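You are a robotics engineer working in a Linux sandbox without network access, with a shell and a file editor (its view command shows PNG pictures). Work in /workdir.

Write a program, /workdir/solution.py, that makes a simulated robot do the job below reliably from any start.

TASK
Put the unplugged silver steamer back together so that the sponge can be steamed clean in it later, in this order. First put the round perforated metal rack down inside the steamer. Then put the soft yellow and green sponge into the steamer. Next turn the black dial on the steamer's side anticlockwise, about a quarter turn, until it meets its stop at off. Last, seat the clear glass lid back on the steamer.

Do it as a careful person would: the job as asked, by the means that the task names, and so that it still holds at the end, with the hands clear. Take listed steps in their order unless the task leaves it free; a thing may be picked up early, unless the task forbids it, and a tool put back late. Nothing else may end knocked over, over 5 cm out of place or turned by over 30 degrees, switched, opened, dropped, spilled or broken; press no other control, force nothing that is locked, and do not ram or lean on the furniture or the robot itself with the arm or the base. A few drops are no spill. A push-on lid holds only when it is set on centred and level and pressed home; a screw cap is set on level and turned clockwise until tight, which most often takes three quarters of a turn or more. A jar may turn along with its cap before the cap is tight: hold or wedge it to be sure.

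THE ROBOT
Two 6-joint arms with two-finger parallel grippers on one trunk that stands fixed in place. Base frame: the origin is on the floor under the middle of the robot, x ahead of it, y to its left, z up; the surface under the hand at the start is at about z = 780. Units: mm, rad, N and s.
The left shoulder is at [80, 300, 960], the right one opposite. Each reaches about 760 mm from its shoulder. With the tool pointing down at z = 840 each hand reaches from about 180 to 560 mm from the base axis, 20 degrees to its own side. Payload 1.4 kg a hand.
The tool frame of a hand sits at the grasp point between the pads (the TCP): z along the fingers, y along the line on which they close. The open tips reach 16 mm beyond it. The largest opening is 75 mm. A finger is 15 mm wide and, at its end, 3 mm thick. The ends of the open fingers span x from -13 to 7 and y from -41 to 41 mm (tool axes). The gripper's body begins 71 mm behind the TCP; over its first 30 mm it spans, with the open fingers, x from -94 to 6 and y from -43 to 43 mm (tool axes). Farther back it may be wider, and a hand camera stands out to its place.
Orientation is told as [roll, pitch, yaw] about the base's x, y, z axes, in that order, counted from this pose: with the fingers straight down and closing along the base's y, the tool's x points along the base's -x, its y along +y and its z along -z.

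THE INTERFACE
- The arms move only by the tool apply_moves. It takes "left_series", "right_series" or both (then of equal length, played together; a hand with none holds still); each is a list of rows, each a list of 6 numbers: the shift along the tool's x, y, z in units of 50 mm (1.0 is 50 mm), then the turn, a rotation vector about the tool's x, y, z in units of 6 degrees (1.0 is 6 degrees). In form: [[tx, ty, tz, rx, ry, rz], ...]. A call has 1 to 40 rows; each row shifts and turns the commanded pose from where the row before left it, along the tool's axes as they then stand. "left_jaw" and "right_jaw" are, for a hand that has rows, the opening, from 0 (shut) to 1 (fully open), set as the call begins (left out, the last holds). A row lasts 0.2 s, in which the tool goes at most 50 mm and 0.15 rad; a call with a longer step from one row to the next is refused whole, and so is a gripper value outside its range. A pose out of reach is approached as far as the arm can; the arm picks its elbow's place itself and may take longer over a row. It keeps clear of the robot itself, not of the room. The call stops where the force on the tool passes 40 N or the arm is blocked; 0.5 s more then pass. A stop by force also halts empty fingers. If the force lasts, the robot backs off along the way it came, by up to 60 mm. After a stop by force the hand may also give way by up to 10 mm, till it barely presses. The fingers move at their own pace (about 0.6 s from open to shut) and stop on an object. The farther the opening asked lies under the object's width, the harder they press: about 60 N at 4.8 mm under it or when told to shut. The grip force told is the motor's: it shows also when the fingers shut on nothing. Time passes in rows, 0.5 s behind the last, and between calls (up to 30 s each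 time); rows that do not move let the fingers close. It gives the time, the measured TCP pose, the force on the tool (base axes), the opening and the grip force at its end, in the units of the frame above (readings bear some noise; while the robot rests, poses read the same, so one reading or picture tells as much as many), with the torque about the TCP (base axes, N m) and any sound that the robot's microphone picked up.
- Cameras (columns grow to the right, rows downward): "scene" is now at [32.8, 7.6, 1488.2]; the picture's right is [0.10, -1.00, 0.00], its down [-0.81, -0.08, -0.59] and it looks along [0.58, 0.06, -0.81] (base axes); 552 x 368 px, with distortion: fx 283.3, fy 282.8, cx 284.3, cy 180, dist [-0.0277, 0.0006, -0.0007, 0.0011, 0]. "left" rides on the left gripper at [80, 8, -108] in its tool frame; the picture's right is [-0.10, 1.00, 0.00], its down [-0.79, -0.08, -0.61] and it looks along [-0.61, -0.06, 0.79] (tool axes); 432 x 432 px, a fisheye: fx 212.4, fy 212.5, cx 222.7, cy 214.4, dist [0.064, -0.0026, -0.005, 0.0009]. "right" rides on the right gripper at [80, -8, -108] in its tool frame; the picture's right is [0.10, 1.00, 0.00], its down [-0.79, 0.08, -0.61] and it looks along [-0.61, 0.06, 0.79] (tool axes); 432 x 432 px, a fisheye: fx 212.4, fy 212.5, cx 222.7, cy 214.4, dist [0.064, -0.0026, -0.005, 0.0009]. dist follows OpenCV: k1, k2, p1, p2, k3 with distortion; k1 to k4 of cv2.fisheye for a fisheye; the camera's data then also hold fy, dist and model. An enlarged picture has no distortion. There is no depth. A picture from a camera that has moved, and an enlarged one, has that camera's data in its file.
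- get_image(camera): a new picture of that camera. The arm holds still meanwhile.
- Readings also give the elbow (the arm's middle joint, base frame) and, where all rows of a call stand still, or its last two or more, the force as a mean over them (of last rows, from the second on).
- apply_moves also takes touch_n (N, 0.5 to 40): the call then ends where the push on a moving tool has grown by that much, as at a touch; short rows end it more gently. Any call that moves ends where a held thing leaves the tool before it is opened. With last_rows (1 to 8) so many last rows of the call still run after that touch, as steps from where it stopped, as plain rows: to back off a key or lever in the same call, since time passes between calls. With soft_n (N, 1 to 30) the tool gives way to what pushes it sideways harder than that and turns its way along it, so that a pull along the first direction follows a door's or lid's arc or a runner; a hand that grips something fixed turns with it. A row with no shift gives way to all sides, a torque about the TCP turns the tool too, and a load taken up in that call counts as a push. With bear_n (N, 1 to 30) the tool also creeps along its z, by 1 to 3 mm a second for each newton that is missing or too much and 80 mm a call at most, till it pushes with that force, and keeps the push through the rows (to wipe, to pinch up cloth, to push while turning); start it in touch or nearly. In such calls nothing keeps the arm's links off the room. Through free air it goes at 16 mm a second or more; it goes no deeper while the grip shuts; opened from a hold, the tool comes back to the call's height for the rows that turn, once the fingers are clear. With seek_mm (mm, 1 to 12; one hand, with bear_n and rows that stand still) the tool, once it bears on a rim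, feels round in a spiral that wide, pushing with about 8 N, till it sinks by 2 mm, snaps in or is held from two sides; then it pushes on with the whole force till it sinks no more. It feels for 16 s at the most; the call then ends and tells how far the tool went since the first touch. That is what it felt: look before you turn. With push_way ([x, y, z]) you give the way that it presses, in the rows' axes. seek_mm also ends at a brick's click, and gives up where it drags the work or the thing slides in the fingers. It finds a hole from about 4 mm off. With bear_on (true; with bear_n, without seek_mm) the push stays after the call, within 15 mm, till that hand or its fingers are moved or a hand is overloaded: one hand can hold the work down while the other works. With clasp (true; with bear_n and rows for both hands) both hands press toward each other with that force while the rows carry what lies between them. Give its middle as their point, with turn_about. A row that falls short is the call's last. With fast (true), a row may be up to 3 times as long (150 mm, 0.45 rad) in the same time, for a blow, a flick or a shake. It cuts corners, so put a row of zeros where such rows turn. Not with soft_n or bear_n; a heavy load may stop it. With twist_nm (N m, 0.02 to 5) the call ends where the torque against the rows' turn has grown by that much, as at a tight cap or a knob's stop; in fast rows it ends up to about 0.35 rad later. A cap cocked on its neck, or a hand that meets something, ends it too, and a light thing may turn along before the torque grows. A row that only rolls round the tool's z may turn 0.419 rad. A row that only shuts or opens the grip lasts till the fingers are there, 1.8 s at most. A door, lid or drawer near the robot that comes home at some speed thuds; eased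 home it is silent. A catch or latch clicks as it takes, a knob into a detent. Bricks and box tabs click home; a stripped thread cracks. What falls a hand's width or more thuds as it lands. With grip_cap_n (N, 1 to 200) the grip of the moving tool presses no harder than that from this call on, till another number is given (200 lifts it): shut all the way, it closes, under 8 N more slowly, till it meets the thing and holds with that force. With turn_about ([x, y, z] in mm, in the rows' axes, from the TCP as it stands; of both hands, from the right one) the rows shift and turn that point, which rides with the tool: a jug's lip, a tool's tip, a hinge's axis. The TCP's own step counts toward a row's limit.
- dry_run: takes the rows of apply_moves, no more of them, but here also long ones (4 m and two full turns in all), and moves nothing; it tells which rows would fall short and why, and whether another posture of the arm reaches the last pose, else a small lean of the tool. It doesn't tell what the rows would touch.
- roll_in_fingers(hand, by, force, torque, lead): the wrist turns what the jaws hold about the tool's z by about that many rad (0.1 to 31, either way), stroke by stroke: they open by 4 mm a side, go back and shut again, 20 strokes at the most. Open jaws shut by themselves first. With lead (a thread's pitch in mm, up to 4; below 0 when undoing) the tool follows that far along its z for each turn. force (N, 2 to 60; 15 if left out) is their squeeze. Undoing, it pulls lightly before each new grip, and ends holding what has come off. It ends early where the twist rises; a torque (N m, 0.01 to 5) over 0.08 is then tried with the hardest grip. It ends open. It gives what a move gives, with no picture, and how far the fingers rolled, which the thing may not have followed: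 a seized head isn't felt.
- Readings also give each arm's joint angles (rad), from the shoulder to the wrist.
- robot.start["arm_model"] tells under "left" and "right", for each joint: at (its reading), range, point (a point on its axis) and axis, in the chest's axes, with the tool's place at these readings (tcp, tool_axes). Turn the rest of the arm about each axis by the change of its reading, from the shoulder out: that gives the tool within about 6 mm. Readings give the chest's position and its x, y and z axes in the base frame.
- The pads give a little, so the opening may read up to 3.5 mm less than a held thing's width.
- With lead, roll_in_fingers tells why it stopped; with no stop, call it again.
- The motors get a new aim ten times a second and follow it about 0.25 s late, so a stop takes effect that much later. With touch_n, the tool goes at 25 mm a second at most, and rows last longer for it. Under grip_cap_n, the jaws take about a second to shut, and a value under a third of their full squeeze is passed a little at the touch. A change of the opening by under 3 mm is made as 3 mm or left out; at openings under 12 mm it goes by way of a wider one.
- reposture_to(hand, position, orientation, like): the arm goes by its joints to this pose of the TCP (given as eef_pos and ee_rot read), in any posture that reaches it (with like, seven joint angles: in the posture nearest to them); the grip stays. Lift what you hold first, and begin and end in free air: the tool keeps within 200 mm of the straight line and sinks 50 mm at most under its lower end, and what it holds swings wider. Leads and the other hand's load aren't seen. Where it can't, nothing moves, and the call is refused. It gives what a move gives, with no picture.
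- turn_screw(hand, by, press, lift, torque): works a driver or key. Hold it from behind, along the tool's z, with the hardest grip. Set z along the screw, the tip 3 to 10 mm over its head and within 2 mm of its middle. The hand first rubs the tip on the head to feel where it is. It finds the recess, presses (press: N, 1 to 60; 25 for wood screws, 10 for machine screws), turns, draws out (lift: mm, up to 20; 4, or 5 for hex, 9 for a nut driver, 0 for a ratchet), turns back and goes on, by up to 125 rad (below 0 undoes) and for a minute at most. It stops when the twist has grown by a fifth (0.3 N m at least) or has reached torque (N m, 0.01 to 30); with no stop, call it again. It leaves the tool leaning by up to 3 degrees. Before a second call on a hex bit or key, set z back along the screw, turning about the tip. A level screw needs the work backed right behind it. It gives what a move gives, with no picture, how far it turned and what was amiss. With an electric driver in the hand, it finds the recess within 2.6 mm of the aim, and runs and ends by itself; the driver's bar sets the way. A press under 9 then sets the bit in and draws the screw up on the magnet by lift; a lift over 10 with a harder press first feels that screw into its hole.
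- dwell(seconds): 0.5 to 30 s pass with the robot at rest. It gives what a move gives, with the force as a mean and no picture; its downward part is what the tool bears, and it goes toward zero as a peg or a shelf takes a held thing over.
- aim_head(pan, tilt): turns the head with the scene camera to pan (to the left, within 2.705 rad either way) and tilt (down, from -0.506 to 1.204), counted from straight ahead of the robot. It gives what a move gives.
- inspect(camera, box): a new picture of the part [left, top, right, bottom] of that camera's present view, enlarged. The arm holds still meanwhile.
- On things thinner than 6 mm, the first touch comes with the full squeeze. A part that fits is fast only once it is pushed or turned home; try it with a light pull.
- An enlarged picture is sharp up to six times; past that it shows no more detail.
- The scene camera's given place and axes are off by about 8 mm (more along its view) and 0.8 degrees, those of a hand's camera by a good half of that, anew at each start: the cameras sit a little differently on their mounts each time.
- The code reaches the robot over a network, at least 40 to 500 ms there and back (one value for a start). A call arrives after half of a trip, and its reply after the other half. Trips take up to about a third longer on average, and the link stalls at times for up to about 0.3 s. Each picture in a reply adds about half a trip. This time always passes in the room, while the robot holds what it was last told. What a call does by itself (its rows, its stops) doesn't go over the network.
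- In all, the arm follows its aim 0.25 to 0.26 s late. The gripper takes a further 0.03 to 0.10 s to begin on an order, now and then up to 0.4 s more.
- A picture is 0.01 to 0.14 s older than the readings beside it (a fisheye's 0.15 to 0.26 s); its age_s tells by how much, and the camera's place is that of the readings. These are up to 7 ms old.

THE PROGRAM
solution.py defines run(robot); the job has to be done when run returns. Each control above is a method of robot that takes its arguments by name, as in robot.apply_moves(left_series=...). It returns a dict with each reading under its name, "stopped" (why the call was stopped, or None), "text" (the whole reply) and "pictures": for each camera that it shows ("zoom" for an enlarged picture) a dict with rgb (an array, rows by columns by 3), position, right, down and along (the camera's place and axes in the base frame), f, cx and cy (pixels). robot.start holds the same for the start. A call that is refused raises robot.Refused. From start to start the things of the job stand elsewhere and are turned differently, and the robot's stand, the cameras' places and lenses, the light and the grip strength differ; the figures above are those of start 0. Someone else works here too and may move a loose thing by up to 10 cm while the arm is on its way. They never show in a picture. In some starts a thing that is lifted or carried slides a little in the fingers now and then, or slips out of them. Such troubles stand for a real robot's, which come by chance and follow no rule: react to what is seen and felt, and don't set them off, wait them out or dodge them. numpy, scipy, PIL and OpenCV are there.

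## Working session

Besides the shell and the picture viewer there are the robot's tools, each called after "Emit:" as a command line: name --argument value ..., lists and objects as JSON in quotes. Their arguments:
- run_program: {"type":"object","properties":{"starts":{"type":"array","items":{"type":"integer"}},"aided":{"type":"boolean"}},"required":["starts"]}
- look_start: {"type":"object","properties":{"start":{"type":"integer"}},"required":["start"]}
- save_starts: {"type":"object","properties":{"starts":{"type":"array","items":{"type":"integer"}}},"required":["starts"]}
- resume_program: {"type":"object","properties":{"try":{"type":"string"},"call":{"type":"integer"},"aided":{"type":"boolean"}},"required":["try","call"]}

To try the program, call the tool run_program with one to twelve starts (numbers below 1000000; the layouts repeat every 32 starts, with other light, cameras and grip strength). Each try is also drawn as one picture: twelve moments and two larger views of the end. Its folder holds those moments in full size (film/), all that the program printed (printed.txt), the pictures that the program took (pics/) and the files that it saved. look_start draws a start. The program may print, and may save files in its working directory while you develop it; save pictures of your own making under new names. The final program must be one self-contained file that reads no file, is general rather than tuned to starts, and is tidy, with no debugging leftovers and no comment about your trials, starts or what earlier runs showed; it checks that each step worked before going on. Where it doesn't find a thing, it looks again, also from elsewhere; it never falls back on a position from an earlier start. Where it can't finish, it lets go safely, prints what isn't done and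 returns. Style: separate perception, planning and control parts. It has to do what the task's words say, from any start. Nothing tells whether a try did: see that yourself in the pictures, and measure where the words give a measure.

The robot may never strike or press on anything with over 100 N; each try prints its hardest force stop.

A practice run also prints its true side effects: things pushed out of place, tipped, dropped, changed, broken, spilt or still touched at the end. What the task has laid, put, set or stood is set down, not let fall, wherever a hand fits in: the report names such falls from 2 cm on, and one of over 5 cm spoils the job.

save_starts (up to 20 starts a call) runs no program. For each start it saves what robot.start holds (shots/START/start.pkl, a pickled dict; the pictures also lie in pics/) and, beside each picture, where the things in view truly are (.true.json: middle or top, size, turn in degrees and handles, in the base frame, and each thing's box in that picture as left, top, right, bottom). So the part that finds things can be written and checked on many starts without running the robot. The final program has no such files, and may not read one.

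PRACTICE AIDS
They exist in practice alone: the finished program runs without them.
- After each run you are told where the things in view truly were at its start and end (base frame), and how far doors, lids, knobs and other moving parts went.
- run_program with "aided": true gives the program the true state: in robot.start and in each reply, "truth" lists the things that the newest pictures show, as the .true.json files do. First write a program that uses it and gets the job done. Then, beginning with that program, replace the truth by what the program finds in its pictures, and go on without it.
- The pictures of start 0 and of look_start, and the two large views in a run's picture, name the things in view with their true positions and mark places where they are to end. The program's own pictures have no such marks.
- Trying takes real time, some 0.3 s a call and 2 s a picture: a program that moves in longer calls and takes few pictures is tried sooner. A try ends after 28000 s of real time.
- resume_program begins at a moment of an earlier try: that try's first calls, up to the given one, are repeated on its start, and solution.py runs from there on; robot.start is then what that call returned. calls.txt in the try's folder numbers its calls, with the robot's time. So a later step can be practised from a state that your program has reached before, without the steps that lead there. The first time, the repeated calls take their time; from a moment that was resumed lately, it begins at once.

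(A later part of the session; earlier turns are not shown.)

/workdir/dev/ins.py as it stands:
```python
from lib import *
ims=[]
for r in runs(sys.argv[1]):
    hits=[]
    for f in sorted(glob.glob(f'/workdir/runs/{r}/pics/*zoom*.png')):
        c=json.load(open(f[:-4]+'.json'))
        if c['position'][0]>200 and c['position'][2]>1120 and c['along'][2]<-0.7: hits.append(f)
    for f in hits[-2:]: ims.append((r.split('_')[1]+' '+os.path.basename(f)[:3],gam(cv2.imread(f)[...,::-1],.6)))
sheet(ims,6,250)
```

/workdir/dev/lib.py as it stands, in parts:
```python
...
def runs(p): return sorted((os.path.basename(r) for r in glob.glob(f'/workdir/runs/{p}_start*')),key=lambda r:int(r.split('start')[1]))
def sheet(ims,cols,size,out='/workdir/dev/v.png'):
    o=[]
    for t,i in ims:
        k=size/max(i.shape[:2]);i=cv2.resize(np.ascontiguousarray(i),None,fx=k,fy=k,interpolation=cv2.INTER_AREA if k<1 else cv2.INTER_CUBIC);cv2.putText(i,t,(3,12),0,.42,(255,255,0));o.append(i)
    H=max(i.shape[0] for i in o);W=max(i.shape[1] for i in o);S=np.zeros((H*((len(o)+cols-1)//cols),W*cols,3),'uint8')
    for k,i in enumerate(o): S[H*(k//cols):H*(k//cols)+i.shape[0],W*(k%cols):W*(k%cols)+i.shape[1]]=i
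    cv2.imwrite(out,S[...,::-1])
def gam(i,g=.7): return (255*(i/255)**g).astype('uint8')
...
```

View /workdir/dev/v.png

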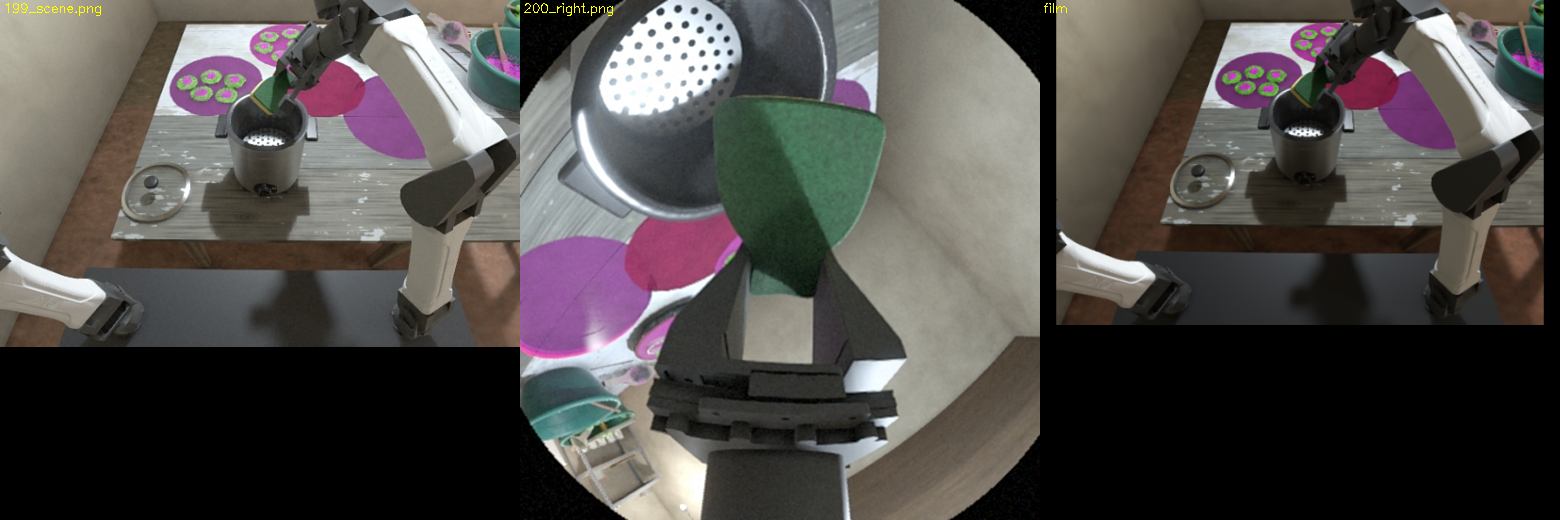

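Emit:
run_program --starts '[163,164,165,166,167,168,169,170,171,172,173,174]'

```text
start 163: the program ran to its end; ended at 466 s after 204 calls; force stops 0; side effects: none; picture: runs/056_start163/film.png
truly, at the start (base frame, mm): steaming rack middle [512.0, -278.0, 810.0], turned -6.0 degrees; food steamer middle [503.0, 0.0, 900.0], turned -90.0 degrees; sponge middle [310.0, -330.0, 796.0]; food steamer heat dial middle [388.0, 0.0, 832.0], turned to 120.0 degrees (shut 210.0, open 0.0); food steamer lid middle [479.0, 284.0, 811.0], turned -105.0 degrees; net mat middle [647.0, -542.0, 782.0], its own corners [[798.0, -680.0, 783.0], [801.0, -407.0, 781.0], [512.0, -389.0, 781.0], [493.0, -677.0, 782.0]], 100% lying open; raw flower cracker middle [778.0, 220.0, 786.0]; raw flower cracker middle [759.0, 128.0, 786.0]; food steamer cord middle [715.0, 27.0, 793.0]; net mat middle [713.0, -600.0, 784.0], its own corners [[866.0, -735.0, 783.0], [848.0, -448.0, 782.0], [574.0, -452.0, 782.0], [566.0, -738.0, 785.0]], 100% lying open
truly, at the end (base frame, mm): food steamer middle [499.0, 2.0, 900.0], turned -93.0 degrees; food steamer heat dial middle [384.0, 8.0, 832.0], turned to 209.7 degrees (shut 210.0, open 0.0); food steamer lid middle [499.0, 2.0, 1045.0], turned -127.0 degrees
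truly, parts that move: food steamer heat dial turns from 210 (shut) to 0 (open) degrees: 120 at the start, 118.7 to 210 on the way, 209.7 at the end
put_lid: the lid is not down on its seat

start 164: the program ran to its end; ended at 545 s after 226 calls; force stops 0; side effects: none; picture: runs/056_start164/film.png
truly, at the start (base frame, mm): steaming rack middle [578.0, -312.0, 810.0], turned 88.0 degrees; food steamer middle [553.0, -50.0, 900.0], turned -90.0 degrees; sponge middle [312.0, -297.0, 796.0]; food steamer heat dial middle [438.0, -50.0, 832.0], turned to 120.0 degrees (shut 210.0, open 0.0); food steamer lid middle [487.0, 233.0, 811.0], turned 69.0 degrees; net mat middle [697.0, -592.0, 782.0], its own corners [[848.0, -730.0, 783.0], [851.0, -457.0, 781.0], [562.0, -439.0, 781.0], [543.0, -727.0, 782.0]], 100% lying open
truly, at the end (base frame, mm): food steamer middle [559.0, -56.0, 900.0], turned -90.0 degrees; food steamer heat dial middle [444.0, -57.0, 832.0], turned to 209.4 degrees (shut 210.0, open 0.0); food steamer lid middle [559.0, -56.0, 1045.0], turned 12.0 degrees
truly, parts that move: food steamer heat dial turns from 210 (shut) to 0 (open) degrees: 120 at the start, 118.8 to 210 on the way, 209.4 at the end

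start 165: the program ran to its end; ended at 338 s after 157 calls; force stops 0; side effects: none; picture: runs/056_start165/film.png
truly, at the start (base frame, mm): steaming rack middle [626.0, -222.0, 810.0], turned -30.0 degrees; food steamer middle [489.0, 51.0, 900.0], turned -14.0 degrees; sponge middle [434.0, -249.0, 796.0]; food steamer heat dial middle [462.0, -61.0, 832.0], turned to 120.0 degrees (shut 210.0, open 0.0); food steamer lid middle [386.0, 353.0, 811.0], turned -156.0 degrees; food steamer cord middle [696.0, 100.0, 789.0]; net mat middle [747.0, -492.0, 782.0], its own corners [[898.0, -630.0, 783.0], [901.0, -357.0, 781.0], [612.0, -339.0, 781.0], [593.0, -627.0, 782.0]], 100% lying open
truly, at the end (base frame, mm): food steamer middle [489.0, 51.0, 900.0], turned -14.0 degrees; food steamer heat dial middle [462.0, -61.0, 832.0], turned to 210.0 degrees (shut 210.0, open 0.0); food steamer lid middle [488.0, 49.0, 1045.0], turned -117.0 degrees
truly, parts that move: food steamer heat dial turns from 210 (shut) to 0 (open) degrees: 120 at the start, 118.2 to 210 on the way, 210 at the end

start 166: the program ran to its end; ended at 340 s after 155 calls; force stops 0; side effects: none; picture: runs/056_start166/film.png
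truly, at the start (base frame, mm): steaming rack middle [502.0, -279.0, 810.0], turned 86.0 degrees; food steamer middle [492.0, -13.0, 900.0], turned -99.0 degrees; sponge middle [319.0, -213.0, 796.0]; food steamer heat dial middle [378.0, 5.0, 832.0], turned to 120.0 degrees (shut 210.0, open 0.0); food steamer lid middle [488.0, 299.0, 811.0], turned -85.0 degrees; net mat middle [697.0, -542.0, 782.0], its own corners [[848.0, -680.0, 783.0], [851.0, -407.0, 781.0], [562.0, -389.0, 781.0], [543.0, -677.0, 782.0]], 100% lying open; food steamer plug middle [720.0, -80.0, 801.0], turned 90.0 degrees; raw flower cracker middle [828.0, 220.0, 786.0]
truly, at the end (base frame, mm): food steamer middle [490.0, -12.0, 900.0], turned -100.0 degrees; food steamer heat dial middle [377.0, 8.0, 832.0], turned to 210.0 degrees (shut 210.0, open 0.0); food steamer lid middle [490.0, -11.0, 1045.0], turned -149.0 degrees
truly, parts that move: food steamer heat dial turns from 210 (shut) to 0 (open) degrees: 120 at the start, 119.2 to 210 on the way, 210 at the end

start 167: the program ran to its end; ended at 453 s after 179 calls; force stops 0; side effects: none; picture: runs/056_start167/film.png
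truly, at the start (base frame, mm): steaming rack middle [547.0, -332.0, 810.0], turned -7.0 degrees; food steamer middle [420.0, -73.0, 900.0], turned -8.0 degrees; sponge middle [352.0, -373.0, 796.0]; food steamer heat dial middle [405.0, -187.0, 832.0], turned to 120.0 degrees (shut 210.0, open 0.0); food steamer lid middle [405.0, 206.0, 811.0], turned -39.0 degrees; food steamer cord middle [624.0, -18.0, 789.0]
truly, at the end (base frame, mm): food steamer middle [420.0, -73.0, 900.0], turned -7.0 degrees; food steamer heat dial middle [405.0, -187.0, 832.0], turned to 209.8 degrees (shut 210.0, open 0.0); food steamer lid middle [419.0, -71.0, 1045.0], turned 3.0 degrees
truly, parts that move: food steamer heat dial turns from 210 (shut) to 0 (open) degrees: 120 at the start, 119.5 to 210 on the way, 209.8 at the end

start 168: the program ran to its end; ended at 381 s after 174 calls; force stops 0; side effects: none; picture: runs/056_start168/film.png
truly, at the start (base frame, mm): steaming rack middle [575.0, -337.0, 810.0], turned 82.0 degrees; food steamer middle [468.0, -57.0, 900.0], turned -91.0 degrees; sponge middle [418.0, -398.0, 796.0]; food steamer heat dial middle [353.0, -56.0, 832.0], turned to 120.0 degrees (shut 210.0, open 0.0); food steamer lid middle [408.0, 250.0, 811.0], turned 0.0 degrees; net mat middle [697.0, -592.0, 782.0], its own corners [[848.0, -730.0, 783.0], [851.0, -457.0, 781.0], [562.0, -439.0, 781.0], [543.0, -727.0, 782.0]], 100% lying open
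truly, at the end (base frame, mm): food steamer middle [468.0, -57.0, 900.0], turned -91.0 degrees; food steamer heat dial middle [353.0, -56.0, 832.0], turned to 209.8 degrees (shut 210.0, open 0.0); food steamer lid middle [469.0, -55.0, 1045.0], turned -60.0 degrees
truly, parts that move: food steamer heat dial turns from 210 (shut) to 0 (open) degrees: 120 at the start, 120 to 210 on the way, 209.8 at the end

start 169: the program ran to its end; ended at 511 s after 226 calls; force stops 0; side effects: none; picture: runs/056_start169/film.png
truly, at the start (base frame, mm): steaming rack middle [581.0, -235.0, 810.0], turned -175.0 degrees; food steamer middle [530.0, 38.0, 900.0], turned -13.0 degrees; sponge middle [323.0, -331.0, 796.0]; food steamer heat dial middle [505.0, -75.0, 832.0], turned to 120.0 degrees (shut 210.0, open 0.0); food steamer lid middle [411.0, 318.0, 811.0], turned 84.0 degrees; food steamer cord middle [704.0, 78.0, 792.0]; net mat middle [697.0, -542.0, 782.0], its own corners [[848.0, -680.0, 783.0], [851.0, -407.0, 781.0], [562.0, -389.0, 781.0], [543.0, -677.0, 782.0]], 100% lying open; raw flower cracker middle [828.0, 220.0, 786.0]
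truly, at the end (base frame, mm): food steamer middle [530.0, 41.0, 900.0], turned -13.0 degrees; food steamer heat dial middle [505.0, -72.0, 832.0], turned to 209.7 degrees (shut 210.0, open 0.0); food steamer lid middle [529.0, 40.0, 1045.0], turned 11.0 degrees
truly, parts that move: food steamer heat dial turns from 210 (shut) to 0 (open) degrees: 120 at the start, 119.7 to 210 on the way, 209.7 at the end

start 170: the program ran to its end; ended at 390 s after 177 calls; force stops 0; side effects: none; picture: runs/056_start170/film.png
truly, at the start (base frame, mm): steaming rack middle [620.0, -304.0, 810.0], turned 92.0 degrees; food steamer middle [526.0, -24.0, 900.0], turned -19.0 degrees; sponge middle [333.0, -280.0, 796.0]; food steamer heat dial middle [489.0, -133.0, 832.0], turned to 120.0 degrees (shut 210.0, open 0.0); food steamer lid middle [443.0, 293.0, 811.0], turned 114.0 degrees; food steamer cord middle [729.0, 53.0, 792.0]; net mat middle [747.0, -542.0, 782.0], its own corners [[898.0, -680.0, 783.0], [901.0, -407.0, 781.0], [612.0, -389.0, 781.0], [593.0, -677.0, 782.0]], 100% lying open; food steamer plug middle [771.0, -80.0, 801.0], turned 90.0 degrees
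truly, at the end (base frame, mm): food steamer middle [526.0, -24.0, 900.0], turned -19.0 degrees; food steamer heat dial middle [489.0, -133.0, 832.0], turned to 210.0 degrees (shut 210.0, open 0.0); food steamer lid middle [526.0, -22.0, 1045.0], turned 45.0 degrees
truly, parts that move: food steamer heat dial turns from 210 (shut) to 0 (open) degrees: 120 at the start, 120 to 210 on the way, 210 at the end
put_lid: a move fell short: stopped in row 6 (left hand): the held thing left the tool; the commanded pose is now the measured one

start 171: the program ran to its end; ended at 477 s after 226 calls; force stops 0; side effects: none; picture: runs/056_start171/film.png
truly, at the start (base frame, mm): steaming rack middle [672.0, -274.0, 810.0], turned 171.0 degrees; food steamer middle [581.0, -26.0, 900.0], turned -87.0 degrees; sponge middle [364.0, -299.0, 796.0]; food steamer heat dial middle [466.0, -33.0, 832.0], turned to 120.0 degrees (shut 210.0, open 0.0); food steamer lid middle [525.0, 295.0, 811.0], turned 21.0 degrees
truly, at the end (base frame, mm): food steamer middle [590.0, -31.0, 900.0], turned -86.0 degrees; food steamer heat dial middle [475.0, -39.0, 832.0], turned to 209.7 degrees (shut 210.0, open 0.0); food steamer lid middle [591.0, -32.0, 1045.0], turned -38.0 degrees
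truly, parts that move: food steamer heat dial turns from 210 (shut) to 0 (open) degrees: 120 at the start, 119.2 to 210 on the way, 209.7 at the end

start 172: the program ran to its end; ended at 618 s after 278 calls; force stops 0; side effects: none; picture: runs/056_start172/film.png
truly, at the start (base frame, mm): steaming rack middle [643.0, -277.0, 810.0], turned 103.0 degrees; food steamer middle [594.0, -11.0, 900.0], turned -24.0 degrees; sponge middle [442.0, -279.0, 796.0]; food steamer heat dial middle [547.0, -116.0, 832.0], turned to 120.0 degrees (shut 210.0, open 0.0); food steamer lid middle [438.0, 294.0, 811.0], turned -87.0 degrees
truly, at the end (base frame, mm): food steamer middle [604.0, -16.0, 900.0], turned -25.0 degrees; food steamer heat dial middle [556.0, -120.0, 832.0], turned to 210.0 degrees (shut 210.0, open 0.0); food steamer lid middle [606.0, -16.0, 1045.0], turned -151.0 degrees
truly, parts that move: food steamer heat dial turns from 210 (shut) to 0 (open) degrees: 120 at the start, 119.9 to 210 on the way, 210 at the end
put_rack: a move fell short: stopped in row 4 (left hand): the held thing left the tool; the commanded pose is now the measured one
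put_rack: a move fell short: stopped in row 3 (right hand): the held thing left the tool; the commanded pose is now the measured one

start 173: the program ran to its end; ended at 349 s after 167 calls; force stops 0; side effects: none; picture: runs/056_start173/film.png
truly, at the start (base frame, mm): steaming rack middle [597.0, -358.0, 810.0], turned 84.0 degrees; food steamer middle [445.0, -47.0, 900.0], turned -142.0 degrees; sponge middle [321.0, -351.0, 796.0]; food steamer heat dial middle [375.0, 44.0, 832.0], turned to 120.0 degrees (shut 210.0, open 0.0); food steamer lid middle [374.0, 239.0, 811.0], turned -89.0 degrees; net mat middle [697.0, -592.0, 782.0], its own corners [[848.0, -730.0, 783.0], [851.0, -457.0, 781.0], [562.0, -439.0, 781.0], [543.0, -727.0, 782.0]], 100% lying open
truly, at the end (base frame, mm): food steamer middle [443.0, -48.0, 900.0], turned -140.0 degrees; food steamer heat dial middle [369.0, 41.0, 832.0], turned to 209.8 degrees (shut 210.0, open 0.0); food steamer lid middle [441.0, -48.0, 1045.0], turned -46.0 degrees
truly, parts that move: food steamer heat dial turns from 210 (shut) to 0 (open) degrees: 120 at the start, 118.1 to 210 on the way, 209.8 at the end

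start 174: the program ran to its end; ended at 527 s after 229 calls; force stops 0; side effects: none; picture: runs/056_start174/film.png
truly, at the start (base frame, mm): steaming rack middle [623.0, -272.0, 810.0], turned 100.0 degrees; food steamer middle [591.0, -8.0, 900.0], turned -100.0 degrees; sponge middle [351.0, -219.0, 796.0]; food steamer heat dial middle [477.0, 12.0, 832.0], turned to 120.0 degrees (shut 210.0, open 0.0); food steamer lid middle [460.0, 304.0, 811.0], turned -103.0 degrees; net mat middle [747.0, -542.0, 782.0], its own corners [[898.0, -680.0, 783.0], [901.0, -407.0, 781.0], [612.0, -389.0, 781.0], [593.0, -677.0, 782.0]], 100% lying open
truly, at the end (base frame, mm): food steamer middle [600.0, -10.0, 900.0], turned -100.0 degrees; food steamer heat dial middle [487.0, 10.0, 832.0], turned to 209.8 degrees (shut 210.0, open 0.0); food steamer lid middle [599.0, -9.0, 1045.0], turned -162.0 degrees
truly, parts that move: food steamer heat dial turns from 210 (shut) to 0 (open) degrees: 120 at the start, 118.9 to 210 on the way, 209.8 at the end
```

```bash
cd /workdir; cmp solution.py dev/sol_051.py && cmp solution.py runs/056_start174/solution.py && echo same; cd dev; python ins.py 056; cp v.png v1.png; python - <<'E'
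from lib import *
ims=[(r.split('_')[1],cv2.imread(sorted(glob.glob(f'/workdir/runs/{r}/film/*.png'))[-1])[...,::-1]) for r in runs('056')]
sheet(ims,4,400)
E
grep -H . ../runs/05[126]_start*/printed.txt | sed 's/.*runs\///; s/\/printed.txt//; s/; the commanded.*//' | cut -c1-150; grep -l "Not done" ../runs/05[126]_start*/printed.txt
```

```text
same
051_start140:turn_dial: a move fell short: out of reach
051_start144:put_lid: a move fell short: stopped in row 4 (left hand): the held thing left the tool
051_start147:put_rack: a move fell short: stopped in row 7 (left hand): the held thing left the tool
052_start151:put_sponge: a move fell short: stopped in row 2 (right hand): the force on the tool passed its limit at 40 N (the readings are from after
052_start157:return_steamer: a move fell short: stopped in row 5 (right hand): the held thing left the tool
052_start157:return_steamer: a move fell short: stopped in row 8 (right hand): the arm was blocked
052_start162:return_steamer: a move fell short: stopped in row 7 (right hand): the arm was blocked
056_start163:put_lid: the lid is not down on its seat
056_start170:put_lid: a move fell short: stopped in row 6 (left hand): the held thing left the tool
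056_start172:put_rack: a move fell short: stopped in row 4 (left hand): the held thing left the tool
056_start172:put_rack: a move fell short: stopped in row 3 (right hand): the held thing left the tool
```

View /workdir/dev/v1.png

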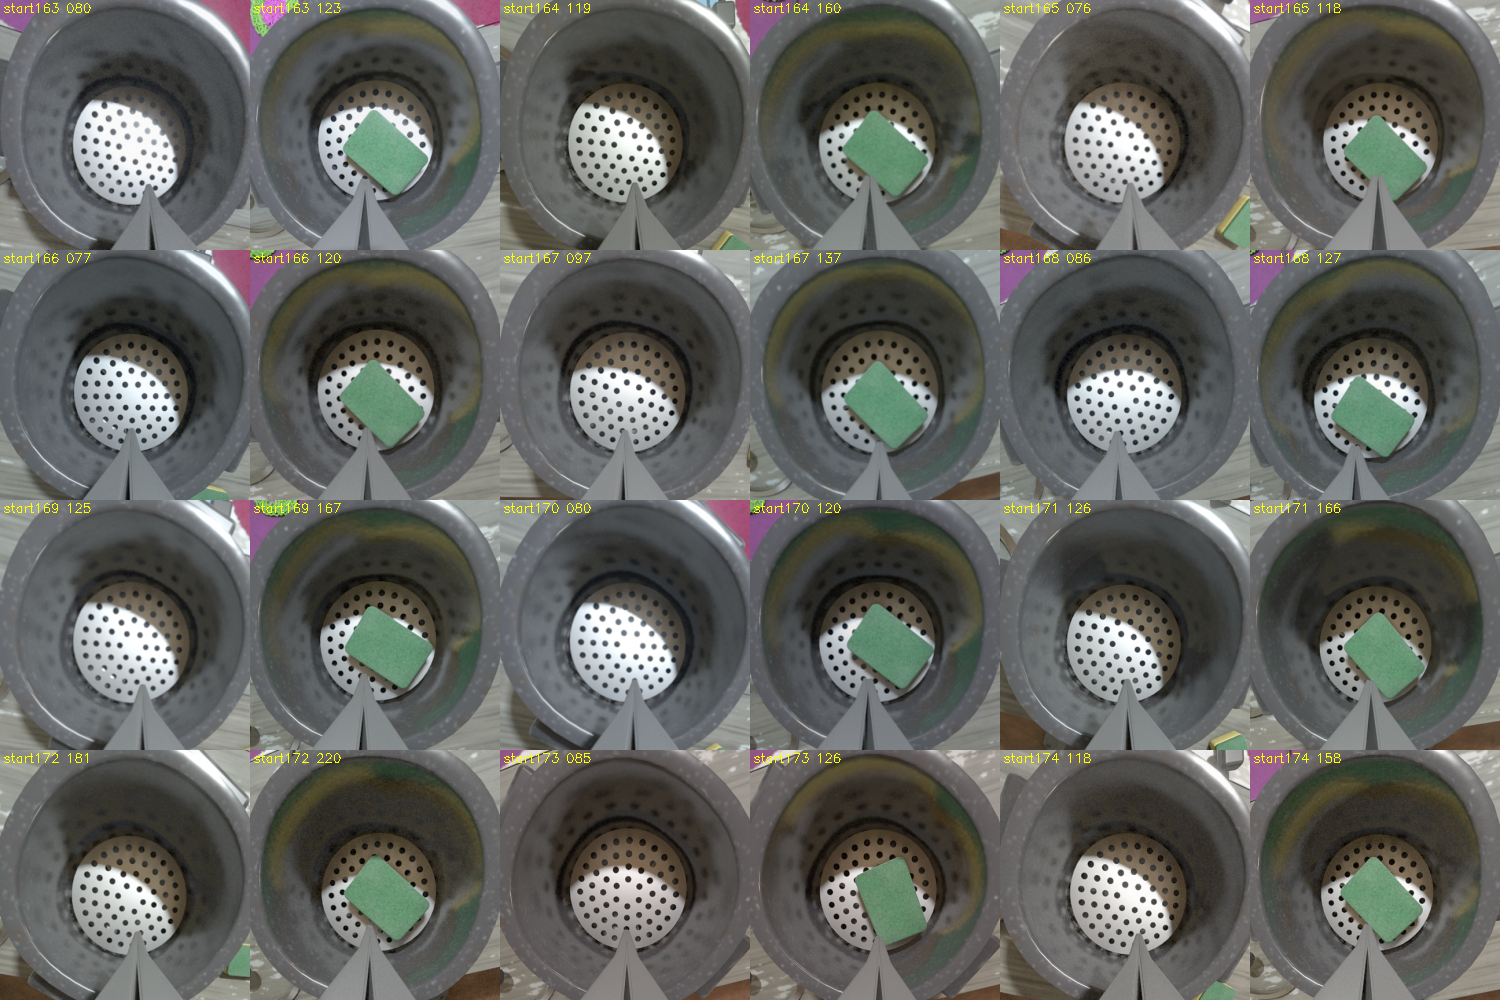

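View /workdir/dev/v.png

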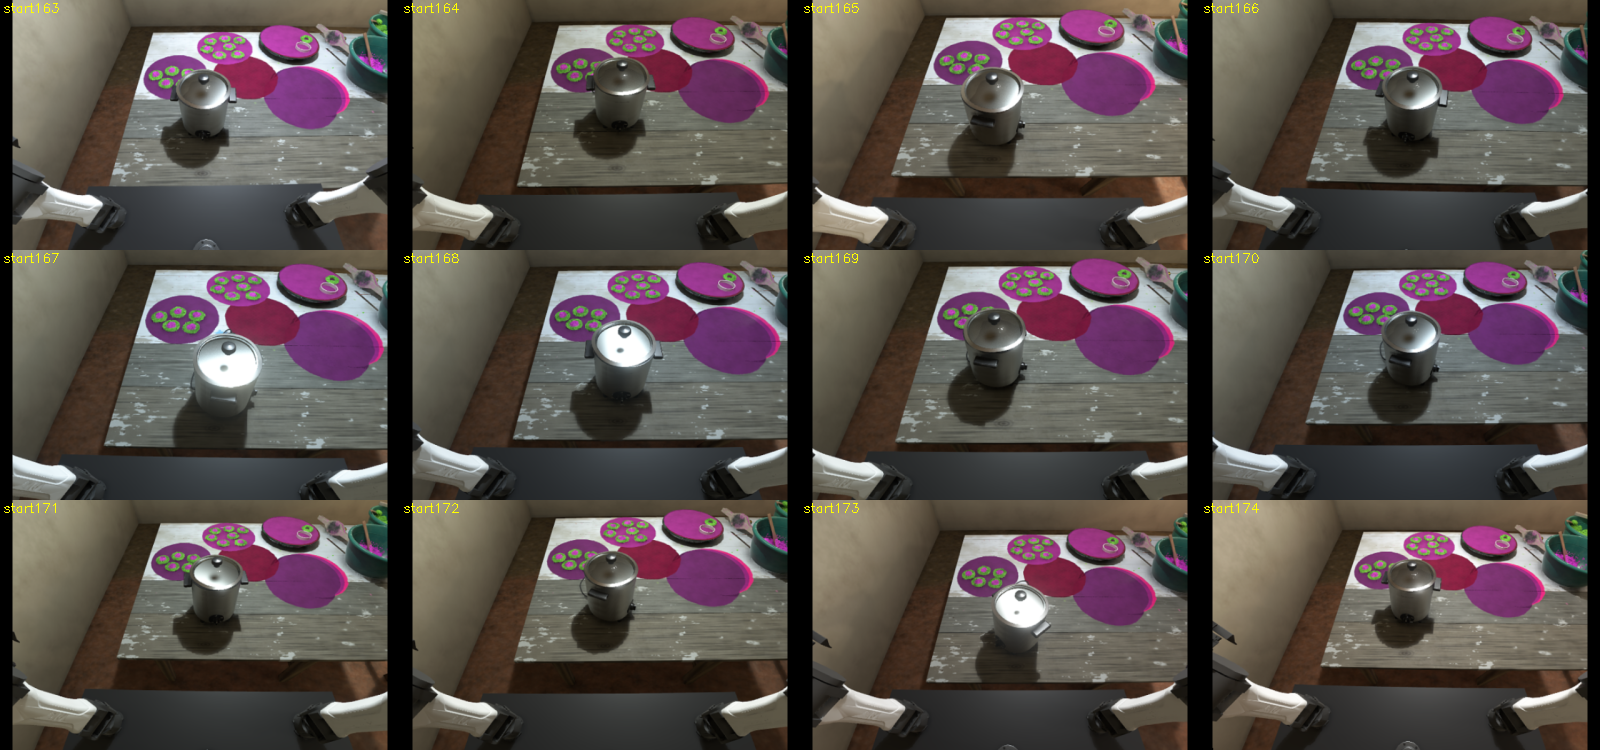

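```bash
cd /workdir; for r in 051_start147 056_start172 056_start171; do echo $r; ls runs/$r/pics/*.png | xargs -n1 basename | sed 's/.png//' | awk -F_ '$1>9 && $1<150{printf "%s%s ", $1+0, substr($2,1,1)}'; echo; done; cd dev; python - <<'E'
from lib import *
fs=[f for f in sorted(glob.glob('/workdir/runs/056_start172/pics/*_scene.png')) if 16<int(os.path.basename(f)[:3])<150]
sheet([(os.path.basename(f)[:3],gam(cv2.imread(f)[...,::-1],.7)) for f in fs[:16]],4,380)
E
```

```text
051_start147
10s 11z 12s 13s 14z 15s 16z 17s 18z 21l 24r 25s 56s 57z 60l 63r 64s 95s 96z 97s 98z 100s 101r 103r 104z 105s 113s 114z 118z 134l 135l 136z 140r 141r 142z 145r 
056_start172
10s 11z 12s 13s 14z 15s 16z 17s 18z 21l 24r 25s 54s 55z 58l 61r 62s 93s 94z 96l 99r 100s 128s 129z 130s 131z 133s 134r 137r 138z 139s 147s 149z 
056_start171
10s 11z 12s 13s 14z 15s 16z 17s 18z 21l 24r 25s 58s 59z 60s 61z 64s 65r 70r 71z 75s 76r 78r 79z 80s 89s 91z 93z 109l 110l 111z 115l 124l 125l 126z 130s 131z 132s 133z 135r 138s 139r 141r 149s 
```

View /workdir/dev/v.png

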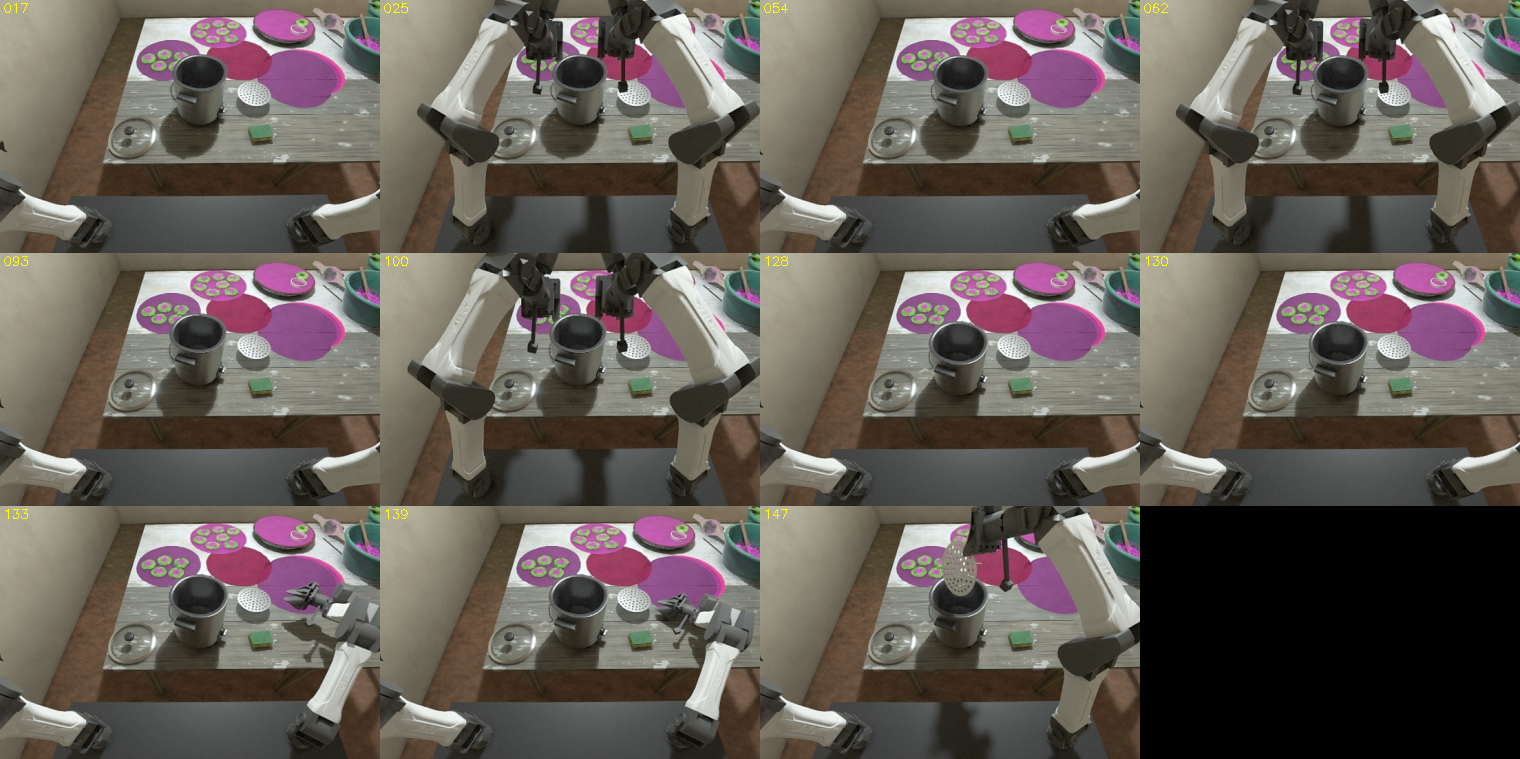

